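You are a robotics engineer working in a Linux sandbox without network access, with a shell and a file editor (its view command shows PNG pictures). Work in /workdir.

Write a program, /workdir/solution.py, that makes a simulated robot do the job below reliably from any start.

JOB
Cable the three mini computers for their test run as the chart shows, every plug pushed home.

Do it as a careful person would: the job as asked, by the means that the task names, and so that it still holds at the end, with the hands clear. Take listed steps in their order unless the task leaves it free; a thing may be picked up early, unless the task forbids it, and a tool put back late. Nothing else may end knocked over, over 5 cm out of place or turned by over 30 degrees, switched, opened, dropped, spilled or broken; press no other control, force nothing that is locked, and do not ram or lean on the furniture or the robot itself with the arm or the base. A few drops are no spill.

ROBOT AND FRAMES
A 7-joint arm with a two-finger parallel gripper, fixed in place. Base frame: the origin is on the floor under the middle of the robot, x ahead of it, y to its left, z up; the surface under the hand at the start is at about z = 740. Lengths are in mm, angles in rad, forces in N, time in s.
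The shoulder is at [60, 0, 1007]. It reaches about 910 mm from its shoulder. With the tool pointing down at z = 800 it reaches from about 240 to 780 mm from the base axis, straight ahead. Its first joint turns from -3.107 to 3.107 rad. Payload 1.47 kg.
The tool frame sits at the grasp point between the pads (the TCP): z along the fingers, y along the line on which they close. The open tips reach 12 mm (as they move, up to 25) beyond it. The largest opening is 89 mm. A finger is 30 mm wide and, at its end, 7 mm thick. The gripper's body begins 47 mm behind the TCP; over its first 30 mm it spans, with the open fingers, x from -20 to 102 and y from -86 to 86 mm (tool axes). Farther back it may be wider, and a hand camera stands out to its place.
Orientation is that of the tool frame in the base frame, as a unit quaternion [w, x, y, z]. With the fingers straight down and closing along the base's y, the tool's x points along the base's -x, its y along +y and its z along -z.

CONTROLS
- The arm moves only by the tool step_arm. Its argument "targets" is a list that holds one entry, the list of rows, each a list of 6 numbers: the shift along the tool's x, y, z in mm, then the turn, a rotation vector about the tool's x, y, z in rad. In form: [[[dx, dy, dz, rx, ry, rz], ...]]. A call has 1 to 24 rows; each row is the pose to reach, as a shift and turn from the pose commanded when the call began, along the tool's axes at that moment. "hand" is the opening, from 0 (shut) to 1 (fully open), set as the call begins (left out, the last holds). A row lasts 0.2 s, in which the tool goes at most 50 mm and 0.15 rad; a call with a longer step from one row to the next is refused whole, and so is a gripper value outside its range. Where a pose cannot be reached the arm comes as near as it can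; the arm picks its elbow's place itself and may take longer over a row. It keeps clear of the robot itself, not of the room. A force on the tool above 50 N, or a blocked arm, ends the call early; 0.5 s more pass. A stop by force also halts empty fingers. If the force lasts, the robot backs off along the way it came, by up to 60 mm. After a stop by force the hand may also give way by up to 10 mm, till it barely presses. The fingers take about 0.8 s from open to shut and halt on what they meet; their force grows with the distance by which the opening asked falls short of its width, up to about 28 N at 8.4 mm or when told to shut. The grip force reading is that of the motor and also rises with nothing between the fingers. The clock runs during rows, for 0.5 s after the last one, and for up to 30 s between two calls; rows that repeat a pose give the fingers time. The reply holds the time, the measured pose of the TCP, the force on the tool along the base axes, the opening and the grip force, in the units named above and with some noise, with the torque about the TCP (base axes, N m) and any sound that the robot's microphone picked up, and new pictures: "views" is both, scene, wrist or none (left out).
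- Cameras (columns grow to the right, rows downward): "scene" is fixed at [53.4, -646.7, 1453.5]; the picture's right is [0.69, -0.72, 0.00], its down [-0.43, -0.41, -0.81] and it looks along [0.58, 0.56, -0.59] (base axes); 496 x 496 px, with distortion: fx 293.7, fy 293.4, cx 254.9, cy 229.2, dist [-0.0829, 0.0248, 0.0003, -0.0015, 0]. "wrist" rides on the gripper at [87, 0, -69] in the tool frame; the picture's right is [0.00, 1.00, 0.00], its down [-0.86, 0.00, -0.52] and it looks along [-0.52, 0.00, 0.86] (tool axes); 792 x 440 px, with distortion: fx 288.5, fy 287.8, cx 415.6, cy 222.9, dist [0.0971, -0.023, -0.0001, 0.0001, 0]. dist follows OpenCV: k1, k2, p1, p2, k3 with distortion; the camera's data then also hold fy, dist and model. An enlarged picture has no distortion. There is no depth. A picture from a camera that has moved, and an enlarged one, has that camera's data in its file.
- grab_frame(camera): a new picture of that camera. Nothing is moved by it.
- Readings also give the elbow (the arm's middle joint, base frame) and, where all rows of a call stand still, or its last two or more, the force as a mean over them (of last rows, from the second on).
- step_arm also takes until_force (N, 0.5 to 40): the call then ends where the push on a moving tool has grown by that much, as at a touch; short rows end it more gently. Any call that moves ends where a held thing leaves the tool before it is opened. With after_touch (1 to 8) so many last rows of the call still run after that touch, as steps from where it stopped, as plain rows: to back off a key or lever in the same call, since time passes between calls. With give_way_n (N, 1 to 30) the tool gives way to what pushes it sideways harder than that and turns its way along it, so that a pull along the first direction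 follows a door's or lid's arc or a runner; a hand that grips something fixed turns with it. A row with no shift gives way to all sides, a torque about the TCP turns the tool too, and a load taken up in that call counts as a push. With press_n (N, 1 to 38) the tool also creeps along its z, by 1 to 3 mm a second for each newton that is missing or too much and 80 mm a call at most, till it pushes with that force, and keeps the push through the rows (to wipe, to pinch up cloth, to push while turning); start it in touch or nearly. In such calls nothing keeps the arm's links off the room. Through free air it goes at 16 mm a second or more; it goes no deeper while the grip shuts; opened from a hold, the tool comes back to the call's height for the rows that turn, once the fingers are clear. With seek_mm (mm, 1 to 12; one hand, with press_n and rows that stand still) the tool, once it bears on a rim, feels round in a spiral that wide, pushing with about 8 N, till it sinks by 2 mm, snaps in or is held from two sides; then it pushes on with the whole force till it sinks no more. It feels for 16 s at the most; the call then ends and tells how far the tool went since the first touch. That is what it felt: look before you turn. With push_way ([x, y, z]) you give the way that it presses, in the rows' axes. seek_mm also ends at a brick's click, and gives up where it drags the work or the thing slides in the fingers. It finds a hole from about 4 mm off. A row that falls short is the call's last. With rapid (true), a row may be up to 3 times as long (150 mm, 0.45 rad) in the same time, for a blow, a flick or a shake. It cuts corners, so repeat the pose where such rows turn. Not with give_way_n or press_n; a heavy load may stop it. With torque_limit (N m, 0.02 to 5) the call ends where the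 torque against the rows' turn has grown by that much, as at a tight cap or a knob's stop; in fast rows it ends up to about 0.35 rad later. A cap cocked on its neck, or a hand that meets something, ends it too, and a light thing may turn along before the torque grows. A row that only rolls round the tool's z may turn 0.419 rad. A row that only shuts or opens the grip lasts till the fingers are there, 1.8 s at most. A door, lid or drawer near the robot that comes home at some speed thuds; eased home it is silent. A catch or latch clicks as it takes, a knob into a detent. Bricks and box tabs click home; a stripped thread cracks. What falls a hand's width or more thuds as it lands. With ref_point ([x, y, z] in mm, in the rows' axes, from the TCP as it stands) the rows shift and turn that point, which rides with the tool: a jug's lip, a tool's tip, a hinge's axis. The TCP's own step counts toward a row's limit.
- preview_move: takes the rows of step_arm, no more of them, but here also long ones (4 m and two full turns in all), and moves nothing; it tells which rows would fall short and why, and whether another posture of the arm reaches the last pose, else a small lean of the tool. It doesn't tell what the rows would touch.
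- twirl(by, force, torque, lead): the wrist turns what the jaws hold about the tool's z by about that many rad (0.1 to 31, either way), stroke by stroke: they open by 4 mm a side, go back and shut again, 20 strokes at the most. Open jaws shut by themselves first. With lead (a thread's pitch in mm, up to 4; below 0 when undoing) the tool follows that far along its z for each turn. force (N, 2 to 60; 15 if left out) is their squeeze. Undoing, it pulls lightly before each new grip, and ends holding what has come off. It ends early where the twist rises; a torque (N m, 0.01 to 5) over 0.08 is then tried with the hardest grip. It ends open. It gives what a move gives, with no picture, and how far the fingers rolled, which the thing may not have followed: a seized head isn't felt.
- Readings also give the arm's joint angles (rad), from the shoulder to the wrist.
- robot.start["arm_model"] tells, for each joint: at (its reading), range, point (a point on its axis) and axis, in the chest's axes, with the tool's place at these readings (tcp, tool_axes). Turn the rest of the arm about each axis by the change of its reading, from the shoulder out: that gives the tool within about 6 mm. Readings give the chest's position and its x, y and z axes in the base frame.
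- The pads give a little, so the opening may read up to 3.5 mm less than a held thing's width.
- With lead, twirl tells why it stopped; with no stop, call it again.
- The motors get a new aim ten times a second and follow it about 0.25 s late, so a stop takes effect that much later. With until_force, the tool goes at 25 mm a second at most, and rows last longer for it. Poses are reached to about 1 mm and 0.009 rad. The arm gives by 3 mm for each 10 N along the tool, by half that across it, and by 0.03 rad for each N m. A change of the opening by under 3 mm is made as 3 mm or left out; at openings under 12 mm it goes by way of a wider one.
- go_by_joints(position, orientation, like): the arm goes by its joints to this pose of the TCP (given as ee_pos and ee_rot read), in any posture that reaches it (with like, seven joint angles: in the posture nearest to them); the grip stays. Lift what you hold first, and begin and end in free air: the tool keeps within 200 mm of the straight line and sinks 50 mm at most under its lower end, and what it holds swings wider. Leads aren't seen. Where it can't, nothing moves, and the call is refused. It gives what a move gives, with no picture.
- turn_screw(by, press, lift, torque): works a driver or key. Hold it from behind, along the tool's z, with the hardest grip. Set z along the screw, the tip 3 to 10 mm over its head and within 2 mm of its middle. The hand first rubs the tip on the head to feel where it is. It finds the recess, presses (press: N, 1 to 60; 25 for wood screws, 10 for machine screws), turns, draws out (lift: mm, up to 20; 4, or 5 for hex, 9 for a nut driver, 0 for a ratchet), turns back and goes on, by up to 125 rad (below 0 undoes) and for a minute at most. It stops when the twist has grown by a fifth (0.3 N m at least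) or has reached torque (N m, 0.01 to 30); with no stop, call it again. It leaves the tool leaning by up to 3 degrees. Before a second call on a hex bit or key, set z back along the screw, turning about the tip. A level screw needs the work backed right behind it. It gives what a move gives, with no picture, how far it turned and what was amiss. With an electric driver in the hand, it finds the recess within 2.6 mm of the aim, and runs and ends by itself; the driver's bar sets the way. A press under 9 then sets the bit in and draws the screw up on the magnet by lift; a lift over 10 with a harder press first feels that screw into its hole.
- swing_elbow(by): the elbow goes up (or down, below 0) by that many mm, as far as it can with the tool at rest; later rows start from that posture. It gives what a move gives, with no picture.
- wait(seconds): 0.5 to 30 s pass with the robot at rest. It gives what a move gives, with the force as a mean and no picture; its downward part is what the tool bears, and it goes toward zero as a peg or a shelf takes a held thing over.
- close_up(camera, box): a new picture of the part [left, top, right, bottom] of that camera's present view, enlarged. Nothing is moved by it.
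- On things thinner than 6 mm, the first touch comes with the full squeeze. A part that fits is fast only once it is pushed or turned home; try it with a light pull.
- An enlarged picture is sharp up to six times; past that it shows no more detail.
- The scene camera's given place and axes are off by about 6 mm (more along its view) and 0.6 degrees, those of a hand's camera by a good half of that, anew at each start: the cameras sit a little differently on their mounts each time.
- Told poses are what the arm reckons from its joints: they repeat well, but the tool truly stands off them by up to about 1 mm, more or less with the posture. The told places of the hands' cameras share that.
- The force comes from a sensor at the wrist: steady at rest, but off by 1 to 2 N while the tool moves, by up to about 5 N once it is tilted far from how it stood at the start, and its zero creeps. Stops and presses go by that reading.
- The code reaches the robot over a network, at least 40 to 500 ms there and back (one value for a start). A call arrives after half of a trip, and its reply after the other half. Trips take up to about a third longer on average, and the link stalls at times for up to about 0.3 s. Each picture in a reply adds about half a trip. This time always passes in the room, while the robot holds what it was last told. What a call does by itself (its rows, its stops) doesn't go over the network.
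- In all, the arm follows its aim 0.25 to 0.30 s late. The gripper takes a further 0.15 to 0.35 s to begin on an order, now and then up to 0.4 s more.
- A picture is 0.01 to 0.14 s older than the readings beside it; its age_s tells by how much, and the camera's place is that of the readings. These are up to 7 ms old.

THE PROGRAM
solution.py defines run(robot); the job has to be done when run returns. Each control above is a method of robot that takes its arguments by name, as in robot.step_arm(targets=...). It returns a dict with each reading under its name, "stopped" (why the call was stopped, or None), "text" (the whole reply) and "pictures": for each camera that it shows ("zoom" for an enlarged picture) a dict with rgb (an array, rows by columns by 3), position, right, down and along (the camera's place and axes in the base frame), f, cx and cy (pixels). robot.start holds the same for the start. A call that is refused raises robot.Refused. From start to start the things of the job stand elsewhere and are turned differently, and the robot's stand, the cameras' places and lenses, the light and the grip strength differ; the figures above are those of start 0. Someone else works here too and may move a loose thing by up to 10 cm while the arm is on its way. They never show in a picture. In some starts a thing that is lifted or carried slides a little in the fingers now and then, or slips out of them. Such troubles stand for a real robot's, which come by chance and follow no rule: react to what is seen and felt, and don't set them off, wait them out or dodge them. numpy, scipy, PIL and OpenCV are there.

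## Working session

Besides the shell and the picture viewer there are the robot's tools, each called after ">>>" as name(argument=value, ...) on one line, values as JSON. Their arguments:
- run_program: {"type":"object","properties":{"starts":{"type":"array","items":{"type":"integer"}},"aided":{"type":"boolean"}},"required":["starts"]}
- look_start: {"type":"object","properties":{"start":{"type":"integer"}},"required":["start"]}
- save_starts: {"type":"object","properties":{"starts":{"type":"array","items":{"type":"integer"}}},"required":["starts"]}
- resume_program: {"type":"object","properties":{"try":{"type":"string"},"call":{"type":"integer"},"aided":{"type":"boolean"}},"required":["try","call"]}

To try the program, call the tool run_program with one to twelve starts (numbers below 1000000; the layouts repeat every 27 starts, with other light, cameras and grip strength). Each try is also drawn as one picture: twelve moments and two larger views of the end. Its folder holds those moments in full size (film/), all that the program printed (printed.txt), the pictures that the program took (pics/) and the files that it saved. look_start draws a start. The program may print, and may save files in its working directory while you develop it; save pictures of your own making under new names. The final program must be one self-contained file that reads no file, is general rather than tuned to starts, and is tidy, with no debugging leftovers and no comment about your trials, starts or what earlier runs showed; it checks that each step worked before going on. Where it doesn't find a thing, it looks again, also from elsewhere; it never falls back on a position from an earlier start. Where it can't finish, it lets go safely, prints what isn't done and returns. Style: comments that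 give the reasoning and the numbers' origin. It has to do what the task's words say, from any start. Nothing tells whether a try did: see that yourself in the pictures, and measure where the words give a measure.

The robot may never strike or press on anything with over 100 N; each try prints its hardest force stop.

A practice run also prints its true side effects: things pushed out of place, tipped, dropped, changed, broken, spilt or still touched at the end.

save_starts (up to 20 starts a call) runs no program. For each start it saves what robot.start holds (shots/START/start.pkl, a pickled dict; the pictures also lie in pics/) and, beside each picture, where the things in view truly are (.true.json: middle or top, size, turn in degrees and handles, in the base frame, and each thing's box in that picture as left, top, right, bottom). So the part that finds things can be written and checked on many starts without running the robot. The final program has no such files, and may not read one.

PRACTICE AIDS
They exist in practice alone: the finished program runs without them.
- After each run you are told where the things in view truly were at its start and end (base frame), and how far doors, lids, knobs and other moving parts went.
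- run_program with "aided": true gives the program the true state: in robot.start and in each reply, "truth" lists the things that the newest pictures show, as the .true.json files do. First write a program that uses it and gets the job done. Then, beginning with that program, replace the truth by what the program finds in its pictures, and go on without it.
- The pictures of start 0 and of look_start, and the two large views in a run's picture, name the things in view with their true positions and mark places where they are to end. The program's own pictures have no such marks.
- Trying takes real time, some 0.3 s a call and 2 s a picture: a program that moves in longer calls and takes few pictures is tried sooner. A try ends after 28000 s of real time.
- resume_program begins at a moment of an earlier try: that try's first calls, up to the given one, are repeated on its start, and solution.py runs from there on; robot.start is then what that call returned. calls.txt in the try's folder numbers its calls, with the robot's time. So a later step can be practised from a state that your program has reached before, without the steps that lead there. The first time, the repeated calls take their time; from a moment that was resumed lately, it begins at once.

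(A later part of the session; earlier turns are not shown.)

```bash
cd /workdir/my && cat src/d_scene.py src/e_arm.py src/f_grasp.py
```

```text
# ---------------------------------------------------------------- plugs and cords

EDGE_RADIUS = 1.5    # the rounding of a plug body's edges


class Plug:
    """A plug's pose: the middle of its body, and axes with x toward the nose and z up."""

    def __init__(self, colour, centre, axes):
        self.colour, self.kind = colour, KIND[colour]
        self.centre, self.axes = np.array(centre, float), axes
        self.half = np.array([BODY, self.kind.width, self.kind.height]) / 2
        self.score = 0.0
        self.socket = None      # its name, once the plug sits in one

    @property
    def yaw(self):
        return np.arctan2(self.axes[1, 0], self.axes[0, 0])

    @property
    def pitch(self):
        return np.arcsin(self.axes[2, 0])

    @property
    def roll(self):
        return np.arctan2(self.axes[2, 1], self.axes[2, 2])

    @property
    def tail(self):
        """Where the cord leaves the boot."""
        return self.centre - self.axes[:, 0] * (BODY / 2 + BOOT)

    def outline(self, eye):
        """Points on the plug's outline as seen from eye, and their outward normals."""
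        eye = (eye - self.centre) @ self.axes
        core = self.half - EDGE_RADIUS
        points, normals = [], []
        for along, a, b in ((0, 1, 2), (1, 2, 0), (2, 0, 1)):
            for sign_a, sign_b in itertools.product((1, -1), repeat=2):
                facing_a, facing_b = sign_a * eye[a] - core[a], sign_b * eye[b] - core[b]
                if facing_a * facing_b >= 0:     # on the outline just one of an edge's faces is seen
                    continue
                corner, normal = np.zeros(3), np.zeros(3)
                corner[[a, b]] = sign_a * core[a], sign_b * core[b]
                normal[[a, b]] = unit(np.array([sign_a * abs(facing_b), sign_b * abs(facing_a)]))
                for s in np.linspace(-0.85, 0.85, int(core[along] / 1.3)) * core[along]:
                    points.append(corner + s * np.eye(3)[along] + EDGE_RADIUS * normal)
                    normals.append(normal)
        # The boot tapers from a radius of 4.25 to 2.75.
        boot = np.array([(-BODY / 2 - s, 0, 0) for s in np.linspace(0.2, 1, 5) * BOOT])
        radius = np.linspace(3.95, 2.75, 5)[:, None]
        side = unit(np.cross((1, 0, 0), eye))
        points, normals = np.array(points), np.array(normals)
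        # Leave out what the boot covers of the body's outline, and the body of the boot's.
        by_boot = (points[:, 0] < -core[0] + 0.1) & (abs(points @ side) < 5.5) & (normals[:, 0] < -0.3)
        points, normals = points[~by_boot], normals[~by_boot]
        for sign in (1, -1):
            flank = boot + sign * radius * side
            reach = (-BODY / 2 - flank[:, :1]) / (eye - flank)[:, :1]
            behind_body = (abs(flank + reach * (eye - flank))[:, 1:] < self.half[1:] + 1).all(1)
            points = np.r_[points, flank[~behind_body]]
            normals = np.r_[normals, np.tile(sign * side, ((~behind_body).sum(), 1))]
        return points @ self.axes.T + self.centre, normals @ self.axes.T

    def edges(self, views, span):
        """Along each outline normal: what the pixels are, in steps of 0.4 mm."""
        steps = np.arange(-span, span + 0.01, 0.4)
        found = []
        for view in views:
            points, normals = self.outline(view.position)
            labels = view.sample(view.labels, points[:, None] + steps[:, None] * normals[:, None], cv2.INTER_NEAREST)
            found.append((points, normals, labels))
        return (*(np.concatenate(part) for part in zip(*found)), steps)

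    def align(self, views, bench, flat):
        """Move the plug till its outline lies on the pictures' edges from its colour to the bench."""
        for span in (6.0, 6.0, 4.8, 4.0, 3.2, 2.8, 2.8):
            points, normals, labels, steps = self.edges(views, span)
            own, bare = labels == self.colour, labels == BENCH
            edge = own[:, :-3] & own[:, 1:-2] & bare[:, 2:-1] & bare[:, 3:]
            offsets = np.where(edge, steps[1:-2] + 0.2, np.inf)
            offset = offsets[np.arange(len(points)), abs(offsets).argmin(1)]
            seen = np.isfinite(offset)
            if seen.sum() < 15:
                return self
            offset = offset[seen]
            rows = np.c_[normals, np.cross(points - self.centre, normals)][seen]
            weight = 1 / np.sqrt(1 + (offset / (0.15 * span)) ** 2)
            # Either it must lie flat on the bench, or it merely tends to be level and above it.
            lowest = self.centre[2] - abs(self.axes[2]) @ (self.half - EDGE_RADIUS) - EDGE_RADIUS - bench
            level = heading(self.yaw)
            firmness = np.array((1000, 1000, 100) if flat else (8, 8, 3 * (lowest < 0)))
            prior = np.array([np.r_[0, 0, 0, level], np.r_[0, 0, 0, np.cross(level, (0, 0, 1))], np.eye(6)[2]])
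            wanted = -firmness * (wrap(4 * self.roll) / 4, self.pitch, lowest)
            damping = np.diag([0.5] * 3 + [5.0] * 3)
            step = np.linalg.lstsq(np.r_[rows * weight[:, None], prior * firmness[:, None], damping],
                                   np.r_[offset * weight, wanted, np.zeros(6)], rcond=None)[0]
            self.centre = self.centre + step[:3]
            self.axes = turn(step[3:]) @ self.axes
        self.score = self.likeness(views)
        return self

    def fit(self, views, bench):
        """Find its pose nearby.  Shadows can mimic ten degrees of pitch, so lying flat has the benefit of the doubt."""
        views = sorted((v for v in views if v.sample(v.labels, self.centre[None, None], cv2.INTER_NEAREST)),
                       key=lambda v: np.linalg.norm(v.position - self.centre))[:6]
        if len(views) > 1:
            self.align(views, bench, False)
            flat = Plug(self.colour, np.r_[self.centre[:2], bench + self.half[2]], frame(self.yaw))
            if flat.align(views, bench, True).score > max(self.score - 0.12, 0):
                self.centre, self.axes, self.score = flat.centre, flat.axes, max(flat.score, self.score)
        return self

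    def likeness(self, views):
        """1 where the outline has the plug's colour inside it and the bench outside, all round."""
        _, _, labels, _ = self.edges(views, 1.6)
        inner, outer = labels[:, 0], labels[:, -1]
        agree = np.sum((inner == self.colour) & (outer == BENCH))
        touching = np.sum((inner == self.colour) & (outer > BENCH) & (outer != self.colour))
        hidden = np.sum((inner > BENCH) & (inner != self.colour))
        known = np.sum((inner != UNKNOWN) & (outer != UNKNOWN))
        return (agree + 0.8 * touching + 0.4 * hidden - 1.5 * np.sum(inner == BENCH)) / (known + 5)


class Scene:
    """The space over the bench, carved by several views into cells of each lead's colour."""
    CELL = np.array([1.5, 1.5, 3.0])
    LEVELS = 21      # up to just above the sockets

    def __init__(self, views, rail, near, far):
        self.views, self.rail = views, rail
        self.origin = np.array([*near, rail.bench + CORD_RADIUS])
        nx, ny = np.ceil((np.array(far) - near) / self.CELL[:2]).astype(int)
        warps = [[view.matrix @ np.c_[(0, self.CELL[1], 0), (self.CELL[0], 0, 0),
                                      self.origin + (0, 0, level * self.CELL[2]) - view.position]
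                  for level in range(self.LEVELS)] for view in views]

        def spread(image, levels):
            """Each cell gets the value of the pixel that looks through it."""
            flags = cv2.INTER_NEAREST | cv2.WARP_INVERSE_MAP
            return np.array([cv2.warpPerspective(image, warp, (ny, nx), flags=flags) for warp in levels])

        votes = np.zeros((BLACK + 1, self.LEVELS, nx, ny), np.uint8)
        for view, levels in zip(views, warps):
            cells = spread(view.labels, levels)
            for label in range(BENCH, BLACK + 1):
                votes[label] += cells == label
        most, bare, seen = votes[YELLOW:].max(0), votes[BENCH], votes.sum(0, dtype=np.uint8)
        support = most * ((most >= 2) & (most >= 5 * bare) & (2 * most >= seen))
        # Two views can meet in a ghost.  A cell is kept if, for some view, nothing
        # along its line of sight is borne out by more views.
        solid = np.zeros(support.shape, bool)
        for view, levels in zip(views, warps):
            best = np.max([cv2.warpPerspective(plane, warp, view.size, flags=cv2.INTER_NEAREST)
                           for plane, warp in zip(support, levels)], 0)
            best = spread(cv2.dilate(best, square(3)) * (view.labels > BENCH), levels)
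            solid |= (best > 0) & (support >= np.minimum(best, 4))
        cells = np.where(solid, YELLOW + votes[YELLOW:].argmax(0), np.where(seen > 1, BENCH, UNKNOWN))
        self.cells = np.ascontiguousarray(cells.astype(np.uint8).transpose(1, 2, 0))
        self.well_seen = seen[2] >= 2
        parts, _ = ndimage.label(self.cells > BENCH, np.ones((3, 3, 3)))
        real = (np.bincount(parts.ravel()) >= 40)[parts] & (parts > 0)      # 40 cells are 10 mm of cord
        self.obstacles = self.origin + np.argwhere(real) * self.CELL, self.cells[real]
        self.tolls = {}

    def at(self, points, cells=None):
        cells = self.cells if cells is None else cells
        index = np.rint((points - self.origin) / self.CELL).astype(int)
        index[..., 2] = np.maximum(index[..., 2], 0)
        inside = ((index >= 0) & (index < cells.shape)).all(-1)
        index[~inside] = 0
        return cells[index[..., 0], index[..., 1], index[..., 2]] * inside

    def find_plugs(self, colour):
        """Plugs are where the colour is too thick for a cord; each such place is tried all ways round."""
        kind = KIND[colour]
        thick = ndimage.uniform_filter((self.cells == colour).astype(np.float32), (7, 7, 3))
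        body = lattice(np.linspace(-12, 12, 7), np.array([-1, 0, 1]) * (kind.width / 2 - 1.5), (-3, 3)).reshape(-1, 3)
        boot = lattice(np.linspace(-16, -28, 7), (-1, 1), (0,)).reshape(-1, 3)
        around = np.r_[lattice(np.linspace(-12, 12, 5), np.array([-1, 1]) * (kind.width / 2 + 3), (0,)).reshape(-1, 3),
                       lattice((-20, -24), (-6.5, 6.5), (0,)).reshape(-1, 3),
                       lattice((19, 23), (-4.5, 4.5), (0,)).reshape(-1, 3)]
        shape = np.r_[body, boot, around]
        weights = np.r_[[1 / len(body)] * len(body), [0.4 / len(boot)] * len(boot), [-0.5 / len(around)] * len(around)]
        frames = np.array([frame(yaw) for yaw in np.arange(0, 2 * np.pi, np.pi / 12)])
        shifts = lattice(np.arange(-9, 9.1, 3), (-2, 0, 2), (-3, 0, 3)).reshape(-1, 3)
        turned = np.einsum("fij,spj->fspi", frames, shifts[:, None] + shape)
        plugs = []
        for _ in range(12):
            cell = np.array(np.unravel_index(thick.argmax(), thick.shape))
            if thick.max() < 0.6:
                break
            i, j, k = np.maximum(cell - (7, 7, 5), 0)
            thick[i:cell[0] + 8, j:cell[1] + 8, k:cell[2] + 6] = 0
            spot = self.origin + cell * self.CELL
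            if any(p.score > 0.7 and np.linalg.norm(spot - p.centre) < 16 for p in plugs):
                continue
            fits = (self.at(spot + turned) == colour) @ weights
            ways = fits.max(1)
            for f in np.argsort(-ways * (ways >= ndimage.maximum_filter1d(ways, 5, mode="wrap")))[:2]:
                if ways[f] > 0.6:
                    centre = spot + frames[f] @ shifts[fits[f].argmax()]
                    plugs.append(Plug(colour, centre, frames[f]).fit(self.views, self.rail.bench))
        kept = []
        for plug in sorted(plugs, key=lambda p: -p.score):
            if plug.score > 0.3 and all(np.linalg.norm(plug.centre - p.centre) > 13 for p in kept):
                kept.append(plug)
        return kept

    def trace(self, start, ends):
        """Follow the cord from the plug start.  For each of ends: (cost, path) of the best way to it.

        A beam search over place and heading.  Leaving the colour and bending cost; the cord's known
        length tells its own far end from a neighbour's where cords cross or run side by side.
        An end of None stands for wherever the cord is last seen.
        """
        if start.colour not in self.tolls:
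            own = ndimage.uniform_filter((self.cells == start.colour).astype(np.float32), (3, 3, 1))
            covered = ndimage.maximum_filter((self.cells != BENCH) & (self.cells != start.colour), (3, 3, 3))
            self.tolls[start.colour] = (1 - np.minimum(1.5 * own, 1)) * np.where(covered, 0.25, 1).astype(np.float32) - 0.25
        tolls, length, stride = self.tolls[start.colour], CORD_LENGTH[start.colour], 5.0
        bend, climb = lattice(np.linspace(-0.48, 0.48, 9), (-3.0, 0.0, 3.0)).reshape(-1, 2).T
        place, yaw, cost = start.tail[None], np.array([start.yaw + np.pi]), np.zeros(1)
        history, best = [], [(np.inf, None)] * len(ends)
        for step in range(1, int((length + 30) / stride)):
            parent = np.repeat(np.arange(len(yaw)), len(bend))
            yaw = (yaw[:, None] + bend).ravel()
            rise = np.tile(climb, len(place))
            place = place[parent] + heading(yaw) * np.sqrt(stride ** 2 - 0.5 * rise ** 2)[:, None]
            place[:, 2] = np.maximum(place[:, 2] + rise, self.origin[2])
            cost = (cost[:, None] + 2 * bend ** 2 + 0.03 * abs(climb)).ravel() + self.at(place, tolls) + 0.25
            order = np.argsort(cost)[:4000]
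            state = np.rint(np.c_[place[order] / (3, 3, 4), yaw[order] / 0.24]).astype(np.int64)
            keep = order[np.sort(np.unique(state @ (10 ** 9, 10 ** 6, 10 ** 3, 1), return_index=True)[1])[:500]]
            place, yaw, cost = place[keep], yaw[keep], cost[keep]
            history.append((place, parent[keep]))
            for k, end in enumerate(ends):
                total = cost - 0.2 * step      # a little less than a step over unseen ground costs
                if end is not None:
                    offset = (end.tail - place) @ end.axes
                    total = (cost + np.sum((offset / (5, 3, 5)) ** 2, 1) + (wrap(yaw - end.yaw) / 0.4) ** 2
                             + ((step * stride + offset[:, 0] - length) / 7) ** 2)
                if total.min() < best[k][0]:
                    path, i = [], total.argmin()
                    for places, parents in history[::-1]:
                        path.append(places[i])
                        i = parents[i]
                    best[k] = total.min(), np.array([start.tail] + path[::-1])
        return best


# ---------------------------------------------------------------- the arm

FULLY_OPEN = 89.0
CAMERA_SEAT = np.array([87.0, 0.0, -69.0])
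JOINT_GIVE = 1.13e-6     # rad per N mm by which each joint yields to a load
WRIST_GIVE = np.array([0.18, 0.18, 0.36])    # and the mm per N that come on top, in the tool's axes


class Arm:
    """Moves in true coordinates: the told pose, corrected by the arm's model."""

    def __init__(self, robot):
        self.robot, self.model = robot, ArmModel(robot.start)
        self.heard = set()      # a plug snaps as it goes home, and pops as it comes out
        self.note(robot.start)

    def note(self, reply):
        self.reply, self.joints = reply, np.array(reply["joint angles"])
        self.tcp, self.tool = self.model.true_pose(told_pose(reply), self.model.forward(self.joints)[2])
        self.opening, self.force = reply["opening"], np.array(reply["force"], float)
        self.miss = np.zeros(6)
        for line in reply.get("text", "").splitlines():
            if line.startswith("heard"):
                self.heard.update(re.findall("snap|pop", line))
        # With the camera toward the robot the last joint is near one of its two ends.
        self.side = 1 if self.joints[6] > 0 else -1

    def posture(self, tcp, tool, side):
        """Joint angles for the pose with the last joint at this end, or None if it is not in easy reach."""
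        bearing, yaw = np.arctan2(tcp[1], tcp[0]), np.arctan2(-tool[0, 1], tool[1, 1])
        # Swinging the elbow out takes the wrist about 0.3 rad past its end, less with the arm stretched.
        if not -2.6 < side * wrap(bearing - yaw) < np.interp(np.hypot(*tcp[:2]), (600, 740), (0.35, 0.12)):
            return None
        seed = bearing + 0.6 * side, 0.6, -0.7 * side, 1.9, 0.5 * side, 0.9, 2.6 * side
        joints = self.model.inverse(tcp, tool, seed)
        return joints if joints is not None and joints[3] > 0.8 else None

    def take_side(self, side, anew=False):
        """Have the wrist at this end and the shoulder unwound; turn high over the bench, far from the monitor."""
        wound = abs(wrap(self.joints[0] - np.arctan2(self.tcp[1], self.tcp[0]))) > 1.3
        if side == self.side and not wound and not anew:
            return
        self.move(np.r_[self.tcp[:2], max(self.tcp[2], 900)])
        tool = tool_frame()
        x, y, z, w = Rotation.from_matrix(tool).as_quat()
        for reach, height, width in ((380, 1000, 150), (430, 1060, 0)):
            tcp = np.array([reach, -80.0 * side, height])
            self.move(np.r_[reach, self.tcp[1].clip(-width, width), height], opening=FULLY_OPEN)
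            with contextlib.suppress(self.robot.Refused):
                return self.note(self.robot.go_by_joints(position=tcp.tolist(), orientation=[w, x, y, z],
                                                         like=self.posture(tcp, tool, side).tolist()))

    def way_to(self, tcp, tool):
        """The shift and turn to that pose, in the tool's axes."""
        return np.r_[(tcp - self.tcp) @ self.tool, Rotation.from_matrix(self.tool.T @ tool).as_rotvec()]

    def is_at(self, tcp, tool, tolerance):
        """Within tolerance mm, a turn counted at the end of a 60 mm lever."""
        way = self.way_to(tcp, tool)
        return max(np.linalg.norm(way[:3]), 60 * np.linalg.norm(way[3:])) < tolerance

    def move(self, tcp, tool=None, stride=45.0, guard=None, opening=None, look=False):
        """Go straight to the pose, stride mm a row, stopping at guard N.  True if it got there."""
        tool = self.tool if tool is None else tool
        options = {} if guard is None else {"until_force": guard}
        if opening is not None:
            options["hand"] = opening / FULLY_OPEN
        while True:
            # Rows count from the commanded pose, which is not told.  Of the last move's miss
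            # about half is chance, and by that much the commanded pose differs from the read one.
            way = self.way_to(tcp, tool) - self.miss / 2
            count = 1 + int(max(np.linalg.norm(way[:3]) / stride, np.linalg.norm(way[3:]) / 0.13))
            # A picture is older than the readings, so it waits three rows for the arm to be still.
            shares = np.minimum(np.arange(1, count + 1 + 3 * look) / count, 1)
            last = len(shares) <= 24
            views = {"views": "wrist"} if look and last else {}
            before = self.tcp, self.tool
            self.note(self.robot.step_arm(targets=[np.outer(shares[:24], way).tolist()], **options, **views))
            if self.reply["stopped"]:
                return False
            if self.is_at(tcp, tool, 5) and last:
                self.miss = self.way_to(tcp, tool)
                return True
            if last or self.is_at(*before, 4):
                return False

    def settle(self, tcp, tool, guard, tolerance):
        """A move ends up to a millimetre or two off; short ones take that out."""
        for _ in range(3):
            if self.is_at(tcp, tool, tolerance) or not self.move(tcp, tool, guard=guard):
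                break
        return self.is_at(tcp, tool, 2.5)

    def stay(self, rows, **options):
        self.note(self.robot.step_arm(targets=[[[0.0] * 6] * rows], **options))

    def push(self, force, rest):
        """Shift the aim so that the hand bears with this force on what holds it; rest is the reading without one.

        The arm is stiffest along the line from its shoulder.  Just aiming deeper would
        push up to 30 degrees askew, and jam a plug.
        """
        lever = self.model.forward(self.joints)[2][:3]
        give = JOINT_GIVE * lever @ lever.T + self.tool * WRIST_GIVE @ self.tool.T
        shift = give @ (force - rest + self.force) @ self.tool
        count = 1 + int(np.linalg.norm(shift) / 2.5)
        shares = np.minimum(np.arange(1, count + 2) / count, 1)
        self.note(self.robot.step_arm(targets=[np.outer(shares, np.r_[shift, 0, 0, 0]).tolist()]))

    def ease(self, rest):
        """Take the load off the hand."""
        for _ in range(3):
            if np.linalg.norm(self.force - rest) > 3:
                self.push(np.zeros(3), rest)

    def grip(self, opening):
        self.stay(1, hand=opening / FULLY_OPEN)

    def look(self, tcp, tool):
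        """Go there with the fingers wide open, and take a picture."""
        self.move(tcp, tool, opening=FULLY_OPEN, look=True)
        if "wrist" not in self.reply["pictures"] or self.opening < FULLY_OPEN - 3:
            self.stay(3, hand=1.0, views="wrist")
        return View(self.reply, self.model)
# ---------------------------------------------------------------- choosing a grasp

TIP = 24.8           # how far the nearly shut fingertips reach beyond the TCP
FINGER = 15.0        # half a finger's width
HOVER = 80.0         # the fingertips clear the boxes (74 high) and the arched cords (50) from here
# The hand by height above its tips: its reach forward, backward (the camera) and beyond a pad.
HAND = np.array([(0, 15, 15, 8), (12, 15, 15, 8), (16, 15, 15, 13), (38, 15, 15, 14), (47, 15, 15, 21),
                 (56, 17, 17, 34), (66, 18, 18, 42), (70, 20, 102, 48), (100, 38, 102, 54)], float).T
ENTRIES = np.array([(0, 0, 0)] + [r * heading(a) for r in (12, 24, 36, 50) for a in np.arange(8) * np.pi / 4])


def depth_in_hand(points, opening):
    """How deep these points (tool axes) lie in the hand, with the space between its fingers."""
    height = TIP - points[..., 2]
    front, back, side = (np.interp(height, HAND[0], row) for row in HAND[1:])
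    depth = np.minimum(np.minimum(front + points[..., 0], back - points[..., 0]), opening / 2 + side - abs(points[..., 1]))
    return np.where(height > 0, depth, -np.inf)


class Grasp:
    """A way to take a plug, or a stretch of cord, from above, in terms of that thing's pose."""

    def __init__(self, back, gaps, tilt, shallow):
        self.back = back          # of the fingers' middle, behind the thing's
        self.gaps = gaps          # left and right of it before the fingers shut
        self.tilt = tilt
        self.shallow = shallow    # the fingertips stay above a cord that lies beside it
        self.entry = ENTRIES[0]   # where the fingers come down, to slide in from there
        self.cost = 0.12 * max(back - 6.5, 0) + 0.12 * (10 - sum(gaps)) + 0.05 * abs(gaps[0] - gaps[1])
        self.cost += 2 * tilt + shallow * (0.8 + 6 * tilt)

    def opening(self, thing):
        return 2 * thing.half[1] + sum(self.gaps)

    def pose(self, thing, bench):
        tool = tool_frame(thing.yaw, thing.pitch + self.tilt)
        point = thing.centre + frame(thing.yaw, thing.pitch) @ (-self.back, (self.gaps[0] - self.gaps[1]) / 2, 0)
        corner = max(bench + 0.8, point[2] - (0.8 if self.shallow else 7.5))
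        tips = corner + FINGER * abs(tool[2, 0])
        return point + tool[:, 2] * ((tips - point[2]) / tool[2, 2] - TIP), tool


def plan_grasp(thing, scene, fixed, backs, tilts):
    """The cheapest grasp.  A cord under a finger costs about 5; fixed points must be left alone."""
    points, colours = scene.obstacles
    near = np.linalg.norm(points[:, :2] - thing.centre[:2], axis=1) < 110
    points, colours = points[near], colours[near]
    fixed = fixed[np.linalg.norm(fixed[:, :2] - thing.centre[:2], axis=1) < 170]
    # The thing's own cells bulge by some 3 mm to its sides, and by up to 20 toward the cameras.
    x, y, z = ((points - thing.centre) @ frame(thing.yaw, thing.pitch)).T
    own = (abs(y) < thing.half[1] + 3.5) & (z < thing.half[2] + 20) & (x < thing.half[0] + 8) & (colours == thing.colour)
    points, arched = points[~own], z[~own] > thing.half[2] + 5
    low, high = points[~arched], points[arched][::2]
    low[:, 2] = np.maximum(low[:, 2] - 3.75, scene.rail.bench + 2 * CORD_RADIUS)   # cells stand too tall
    # On the way out the thing must not catch under a cord or a seated plug.
    tip = thing.half[0] + thing.kind.nose
    x, y, z = np.moveaxis((np.r_[high, fixed] - thing.centre - ENTRIES[:, None]) @ frame(thing.yaw), -1, 0)
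    snags = np.sum((x > -thing.half[0]) & (x < tip + 2) & (abs(y) < thing.half[1] + 2) & (z > 0), 1) / 10
    snags += np.where(ENTRIES.any(1), 0.6 + np.linalg.norm(ENTRIES, axis=1) / 40, 0)
    grasps = [Grasp(*choice) for choice in itertools.product(
        backs, ((5, 5), (2, 6), (6, 2), (2.5, 2.5)), tilts, (False, True))]
    for grasp in grasps:
        tcp, tool = grasp.pose(thing, scene.rail.bench)
        grasp.cost += np.clip(depth_in_hand((low - tcp) @ tool, grasp.opening(thing)) / 2 + 0.25, 0, 1).sum() / 12
        grasp.cost += 20 * (depth_in_hand((fixed - tcp) @ tool, grasp.opening(thing)) > -2.5).any()
    best = None
    for grasp in sorted(grasps, key=lambda g: g.cost):
        if best and grasp.cost >= best.cost:
            break
        tcp, tool = grasp.pose(thing, scene.rail.bench)
        starts, opening = tcp + ENTRIES[:, None], grasp.opening(thing)
        costs = snags + np.clip(depth_in_hand((high - starts) @ tool, opening) / 3 + 0.7, 0, 1).sum(1) / 10
        costs += 20 * (depth_in_hand((fixed - starts) @ tool, opening) > -2.5).any(1)
        grasp.entry, grasp.cost = ENTRIES[costs.argmin()], grasp.cost + costs.min()
        best = min(best or grasp, grasp, key=lambda g: g.cost)
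    return best
```

```bash
cd /workdir/my && sed -n 1,330p src/g_job.py
```

```text
# ---------------------------------------------------------------- the job

CARRY = 85.0         # height of a carried plug above the bench: over the boxes and the arched cords
EYE = 228.0          # height of the camera for a survey: the open fingers pass 50 mm over the boxes
COLUMNS = np.array([360, 215, 70])      # of a survey of the whole bench, to each side of the green computer
TOUCH = 5.0          # N; well above the sensor's noise, and about the least that pulls a plug out
STEPS = 70           # fourteen plugs, and four more tries for each
EASY = 4.0           # a grasp that costs more has something under a finger
TILTS = (0.08, 0.16, 0.24, 0.32, 0.4)    # forward: that adds reach, and keeps the hand off the boxes
AXIS = np.array([0, 0, 1.2])     # a socket's axis, from the middle of its mouth as the camera sees it

Lead = namedtuple("Lead", "colour ends path")    # the left end first; the path runs from it
Held = namedtuple("Held", "plug centre tilt")    # its centre in the tool's axes; the tool's tilt against it
Option = namedtuple("Option", "cost plug socket side grasp direct")


def distance(a, b):
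    return np.linalg.norm(a.centre - b.centre)


def pose_for(held, centre, yaw):
    """The tool's pose that holds the plug level at centre."""
    tool = tool_frame(yaw, held.tilt)
    return centre - tool @ held.centre, tool


class Job:
    def __init__(self, robot):
        self.arm = Arm(robot)
        self.rail = None
        self.plugged = {}         # socket's name: the plug in it
        self.leads = []           # the leads that still have a loose end, as last seen
        self.postponed = set()    # links whose lead was hard to get at
        self.failures = Counter()     # for each link, the fruitless steps in a row
        self.doubtful = set()     # sockets whose plugs may not be home
        self.surveys = 0

    # ------------------------------------------------------------ looking

    def look_from(self, x, y, height=EYE, tilts=(-0.25, -0.1, 0.05, 0.2, 0.35), retreat=230):
        """A picture from above this spot.  Out of reach, the hand tilts forward and retreats to keep it in view."""
        arm, green = self.arm, self.rail.state[1]
        for tilt in tilts:
            eye = np.array([max(x - retreat * (tilt - tilts[0]), self.rail.face(y) - 350),
                            np.clip(y, green - 420, green + 420), self.rail.bench + height])
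            yaw = arm.side * max(arm.side * np.arctan2(eye[1], eye[0] + 70) + 0.2, 0)    # off the wrist's stop
            tool = tool_frame(yaw, tilt)
            tcp = eye - tool @ CAMERA_SEAT
            if arm.posture(tcp, tool, arm.side) is not None:
                break
        return arm.look(tcp, tool)

    def turn_to(self, y):
        """Ready the wrist for looking at the bench around y."""
        self.arm.take_side(self.arm.side if y * self.arm.side < 80 else -self.arm.side)

    def look_along(self, offsets):
        """Two staggered rows of pictures, at these distances from the green computer."""
        face, green = self.rail.state[:2]
        jitter = 25 * (self.surveys % 3 - 1)
        spots = [((face - 130, green + y + 30 + jitter), (face - 335, green + y - 30 + jitter)) for y in offsets]
        return [self.look_from(*spot) for k, pair in enumerate(spots) for spot in pair[::(-1) ** k]]

    def look_at_sockets(self):
        """The boxes from five sides and 230 mm off, for the calibration."""
        side = self.arm.side
        target = self.rail.state[:3] + (0, 200 if side < 0 else -130, 0)
        views = []
        for yaw, tilt, roll in ((0, 0.5, 0), (0.7 * side, 0.3, 0), (0, 0, 0), (0, 0.3, 0.4), (0, 0.3, -0.4)):
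            tool = tool_frame(yaw, tilt, roll)
            views.append(self.arm.look(target - tool @ (CAMERA_SEAT + 230 * np.array([-0.45, 0, 0.89])), tool))
        return views

    def prepare(self):
        """Find the rail, calibrate arm and camera on its sockets, and find the leads."""
        arm = self.arm
        arm.take_side(arm.side, anew=True)
        for x, y in ((380, 0), (340, -60), (420, 60), (400, -130)):
            self.rail = Rail.find(arm.look(np.array([x, y, 1000.0]), tool_frame(0, 0.6)), 740.0)
            if self.rail is None:
                continue
            sockets, bench = [], []
            for first in (True, False):
                if not first:
                    arm.take_side(-arm.side)
                sockets += self.look_at_sockets()
                bench += self.look_along(-arm.side * COLUMNS)
            if self.rail.calibrate(sockets + bench, arm.model):
                arm.note(arm.reply)
                self.take_stock(bench, COLOURS)
                return True
        return False

    def take_stock(self, views, colours, middle=None):
        """Carve the scene, all of it or the part around middle, and bring the leads up to date."""
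        face, green = self.rail.state[:2]
        right, left = (green - 520, green + 540) if middle is None else (middle - 280, middle + 280)
        views = [view if view.labels is not None else view.label(self.rail) for view in views]
        scene = Scene(views, self.rail, (face - 440, right), (face + 40, left))
        found = []
        for colour in colours:
            leads = self.pair_up(scene, colour)
            earlier = [lead for lead in self.leads if lead.colour == colour]
            for lead in leads[:len(earlier)]:
                earlier.remove(min(earlier, key=lambda old: self.change(old, lead.ends)))
            earlier = earlier[:len(self.open_links(colour)) - len(leads)]
            self.leads = [lead for lead in self.leads if lead.colour != colour] + leads + earlier
            found += leads
        return scene, found

    @staticmethod
    def change(lead, ends):
        """How unlike the lead's last places these two plugs lie: from 0 to about 10."""
        return min(sum(min(distance(a, b) / 12, 4.5) + distance(a, b) / 300 for a, b in zip(lead.ends, order))
                   for order in (ends, ends[::-1]))

    def pair_up(self, scene, colour):
        """Which plugs belong to one lead: by its cord, and by where its ends lay before."""
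        links = self.open_links(colour)
        if not links:
            return []
        plugs = [self.plugged[name] for link in links for name in link[1:] if name in self.plugged]
        plugs += [plug for plug in scene.find_plugs(colour)
                  if all(distance(plug, seated) > 16 for seated in self.plugged.values())][:2 * len(links) + 2]
        # With all of them in sight they must pair up; otherwise a pair has to prove itself.
        worth = 100 if len(plugs) >= 2 * len(links) else 29
        pairs = []
        for i, a in enumerate(plugs[:-1]):
            for b, (cost, path) in zip(plugs[i + 1:], scene.trace(a, plugs[i + 1:])):
                folded = 2 + min(abs(distance(a, b) - 42) / 8 + abs(wrap(a.yaw - b.yaw)) / 0.25, 8)
                prior = min([folded] + [self.change(lead, (a, b)) for lead in self.leads if lead.colour == colour])
                if bool(a.socket) != bool(b.socket):
                    # A plug that still lies where another lead ended belongs to that lead.
                    prior += 12 * any(distance(b, end) < 8 for lead in self.leads if a not in lead.ends
                                      and lead.colour == colour for end in lead.ends)
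                if cost > 25:
                    cost, path = 25, np.array([a.tail, b.tail])
                ends, across = (a, b), np.cross((0, 0, 1), a.axes[:, 0] + b.axes[:, 0])
                if (a.centre - b.centre) @ across < 0:
                    ends, path = (b, a), path[::-1]
                if not (a.socket and b.socket):
                    pairs.append((cost + prior - 8 * (a.score + b.score - 1.7) - worth, Lead(colour, ends, path)))
        choices = (choice for count in range(len(links) + 1) for choice in itertools.combinations(pairs, count)
                   if len({plug for _, lead in choice for plug in lead.ends}) == 2 * count)
        return [lead for _, lead in min(choices, key=lambda choice: sum(cost for cost, _ in choice))]

    def survey(self, link, lead):
        """Look closely at where the lead was: (scene, the lead as it lies now or None)."""
        views, scene = [], None
        for attempt in range(3):
            x, y, _ = np.mean([plug.centre for plug in lead.ends if not plug.socket], 0)
            face = self.rail.face(y)
            x = min(x, face - 95)       # any nearer, the wrist would come close to the wall
            self.surveys += 1
            self.turn_to(y)
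            # No two views share a row or a column, or parallel cords would leave ghosts between them.
            spread = (-1) ** self.surveys * (1 + 0.25 * attempt)
            spots = [(x - 15, -55, EYE), (x - 150, -125, 250), (face - 310, -50, 270),
                     (face - 335, 110, 270), (x - 130, 15, EYE), (x - 60, 95, EYE)]
            # The lead may have been moved meanwhile, so old pictures are a last resort.
            views = views * (attempt == 2) + [self.look_from(at, y + spread * dy, height) for at, dy, height in spots]
            scene, found = self.take_stock(views, [link.colour], y)
            found = [new for new in found if self.serves(new, link)]
            if found:
                new = min(found, key=lambda new: self.change(lead, new.ends))
                loose = [plug for plug in new.ends if not plug.socket]
                clear = all(plug.score > 0.55 and abs(plug.centre[1] - y) < 130 for plug in loose)
                # Among like leads a begun one must be traced, and another should be the one that was meant.
                alone, begun = len(self.open_links(link.colour)) == 1, len(loose) == 1
                meant = alone or begun or attempt > 0 or self.change(lead, new.ends) < 4
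                if attempt == 2 or (clear and meant and (alone or not begun or len(new.path) > 2)):
                    return scene, new
                lead = new if meant else lead
        return scene, None

    def survey_all(self):
        self.surveys += 1
        views = []
        for side in (self.arm.side, -self.arm.side):
            self.arm.take_side(side)
            views += self.look_along(-side * COLUMNS)
        return self.take_stock(views, COLOURS)[0]

    def inspect(self):
        """Look down on the seated plugs, and doubt those whose rear ends are not where they belong."""
        views = []
        for side in (self.arm.side, -self.arm.side):
            self.arm.take_side(side)
            for y in self.rail.state[1] + 45 - side * np.array([305, 220, 130, 45]):
                views.append(self.look_from(self.rail.face(y) - 80, y, EYE, (0.05, 0.2, 0.35), 0).label(self.rail))
        for name, plug in self.plugged.items():
            near = sorted(views, key=lambda view: abs(view.position[1] - plug.centre[1]))[:2]
            out = np.array([0, 1, 2.5, 4, 6, 8, 10])
            likeness = np.array([Plug(plug.colour, plug.centre + AXIS / 2 - d * plug.axes[:, 0], plug.axes).likeness(near)
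                                 for d in out])
            if likeness[out < 2].max() < max(likeness[out > 2].max(), 0.35):
                self.doubtful.add(name)

    # ------------------------------------------------------------ planning

    def open_links(self, colour=None):
        return [link for link in CHART if colour in (None, link.colour)
                and not (link.left in self.plugged and link.right in self.plugged)]

    def serves(self, lead, link):
        return lead.colour == link.colour and (
            {plug.socket for plug in lead.ends if plug.socket} == {name for name in link[1:] if name in self.plugged})

    def home(self, name, colour):
        """The plug as it sits when it is home: its body flush with the box."""
        axes = frame(-self.rail.state[3])
        plug = Plug(colour, self.rail.socket(name) - axes[:, 0] * BODY / 2, axes)
        plug.socket, plug.score = name, 0.9
        return plug

    def covering(self, link, lead):
        """How much of the lead would lie under the link's cord, which arches out like half an ellipse."""
        left, right = self.rail.socket(link.left), self.rail.socket(link.right)
        span = left[1] - right[1]
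        axes = BODY + BOOT + 0.45 * np.sqrt(CORD_LENGTH[link.colour] ** 2 - span ** 2) + 25, span / 2 + 30
        points = np.r_[[plug.centre for plug in lead.ends], lead.path]
        radius = np.linalg.norm((points - (left + right) / 2)[:, :2] / axes, axis=1)
        under = np.clip((1.15 - radius) / 0.3, 0, 1)
        return under[:2].sum() + 0.5 * under[2:].mean()

    def choose(self):
        """The next link and its lead: one that is begun, else the first in the order that buries least."""
        links = self.open_links()
        begun = [link for link in links if link.left in self.plugged or link.right in self.plugged]
        waiting = [(link, lead) for link in sorted(begun, key=self.failures.__getitem__)
                   for lead in self.leads if self.serves(lead, link)]
        if waiting and self.failures[waiting[0][0]] < 6:
            return waiting[0]
        links = [link for link in links if link not in begun]
        fitting = [[k for k, lead in enumerate(self.leads) if self.serves(lead, link)] for link in links]
        fitting = [ks + [None] * (len(ks) < len(self.open_links(link.colour))) * 1 for ks, link in zip(fitting, links)]
        best = np.inf, waiting[0] if waiting else (None, None)
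        for picks in itertools.product(*fitting):
            jobs = [(link, self.leads[k]) for link, k in zip(links, picks) if k is not None]
            if not jobs or len(set(picks) - {None}) < len(jobs):
                continue
            cover = np.array([[self.covering(link, lead) for _, lead in jobs] for link, _ in jobs])
            orders = np.array(list(itertools.permutations(range(len(jobs)))))
            costs = np.array([4.0 * (link in self.postponed) + self.failures[link] / 2 for link, _ in jobs])[orders[:, 0]]
            for i, j in itertools.combinations(range(len(jobs)), 2):
                costs += cover[orders[:, i], orders[:, j]]
            # Like leads go to the nearest links.
            travel = sum(abs(plug.centre[1] - self.rail.socket(name)[1]) ** 2 / 200 ** 2
                         for link, lead in jobs for plug, name in zip(lead.ends, link[1:]))
            cost = costs.min() + travel + 100 * (len(links) - len(jobs))
            if cost < best[0]:
                best = cost, jobs[orders[costs.argmin(), 0]]
        return best[1]

    def fixed(self):
        """Points on what the hand must not touch: the rail and the seated plugs."""
        box = lattice(np.linspace(-1.8, 1, 8), (-1, 0, 1), (-1, 1)).reshape(-1, 3)
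        return np.concatenate([self.rail.shell()] + [plug.centre + box * plug.half for plug in self.plugged.values()])

    def tilts(self, things, side):
        """The tilts at which the arm reaches all of these things, and can push on those in sockets."""
        def reaches(thing, tilt):
            tcp, tool = Grasp(6.5, (5, 5), tilt, False).pose(thing, self.rail.bench)
            aim = tcp + thing.axes[:, 0] * 16 * bool(thing.socket)      # 40 N take an aim that much deeper
            return self.arm.posture(aim, tool, side) is not None

        return [tilt for tilt in TILTS if all(reaches(thing, tilt) for thing in things)]

    def best_option(self, link, lead, scene):
        """Which end to take, with which end of the wrist's range, and how."""
        todo = [name for name in link[1:] if name not in self.plugged]
        options = []
        for plug, name in zip([plug for plug in lead.ends if not plug.socket], todo):
            home = self.home(name, link.colour)
            cost = distance(plug, home) / 200
            if len(todo) == 2:
                # Once this end is in, the cord's spring turns the other outward, which fixes the wrist's side.
                other, side = (link.right, -1) if name == link.left else (link.left, 1)
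                cost += 3 * (not self.tilts([self.home(other, link.colour)], side))
            for direct, side in itertools.product((True, False), (self.arm.side, -self.arm.side)):
                tilts = self.tilts([plug, home] if direct else [plug], side)
                if tilts:
                    grasp = plan_grasp(plug, scene, self.fixed(), (6.5, 10, 14, 18, 21), tilts[:1] + tilts[2::2])
                    options.append(Option(cost + grasp.cost + 3 * (not direct), plug, name, side, grasp, direct))
                    break
        return min(options, key=lambda option: option.cost + 10 * (option.grasp.cost > EASY), default=None)

    def free_spot(self, lead, plug, scene, steps):
        """The one of these steps that brings the plug to the most open piece of bench."""
        points = scene.obstacles[0]
        own = cKDTree(np.r_[lead.path, plug.centre + np.outer(np.arange(-24, 15, 4), plug.axes[:, 0])])
        points = points[own.query(points)[0] > plug.half[1] + 4][::3]
        spots = plug.centre + steps
        room = np.linalg.norm(points[:, :2] - spots[:, None, :2], axis=-1)
        cost = np.clip((48 - room) / 20, 0, 1).sum(1) / 15 + np.linalg.norm(steps, axis=1) / 100
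        depth = self.rail.face(spots[:, 1]) - spots[:, 0]
        cost += np.maximum(75 - depth, 0) + np.maximum(depth - 260, 0) / 5
        cost += np.maximum(np.hypot(*spots[:, :2].T) - 720, 0) + 50 * (scene.at(spots) == UNKNOWN)
        for end in lead.ends:
            if end.socket:
                cost += np.maximum(np.linalg.norm(spots - end.tail, axis=1) - CORD_LENGTH[end.colour] + 40, 0)
        return steps[cost.argmin()]

    # ------------------------------------------------------------ handling

    def holds(self, thing):
        """Is it between the fingers in any way: on its side, by its boot or across its corners?"""
        return 0.55 < self.arm.opening / (2 * thing.half[1]) < 1.35

    def holds_squarely(self, plug):
        # The round nose of a power plug does not mind how it is rolled.
        return -1.6 < self.arm.opening - plug.kind.width < (4.2 if plug.kind is POWER else 1.6)

    def withdraw(self, opening):
        """Let go and rise clear."""
        arm, clear = self.arm, self.rail.bench + TIP + HOVER
        arm.grip(max(opening, arm.opening + 5))
        if clear > arm.tcp[2] + 1 and not arm.move(np.r_[arm.tcp[0] - 6, arm.tcp[1], clear], guard=TOUCH):
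            # Something hangs on a finger: more room lets it drop.
            arm.grip(min(arm.opening + 12, FULLY_OPEN))
            arm.move(np.r_[arm.tcp[0] - 8, arm.tcp[1], clear], guard=2 * TOUCH)
        arm.move(np.r_[arm.tcp[:2], clear + 30], opening=FULLY_OPEN)

    def hover(self, thing, grasp):
        tcp, tool = grasp.pose(thing, self.rail.bench)
        return self.arm.look(tcp + grasp.entry - HOVER * tool[:, 2] / -tool[2, 2], tool).label(self.rail)

    def close_on(self, thing, grasp):
        """From hovering over it, go down and shut the fingers.  False if something was in the way."""
        arm = self.arm
```

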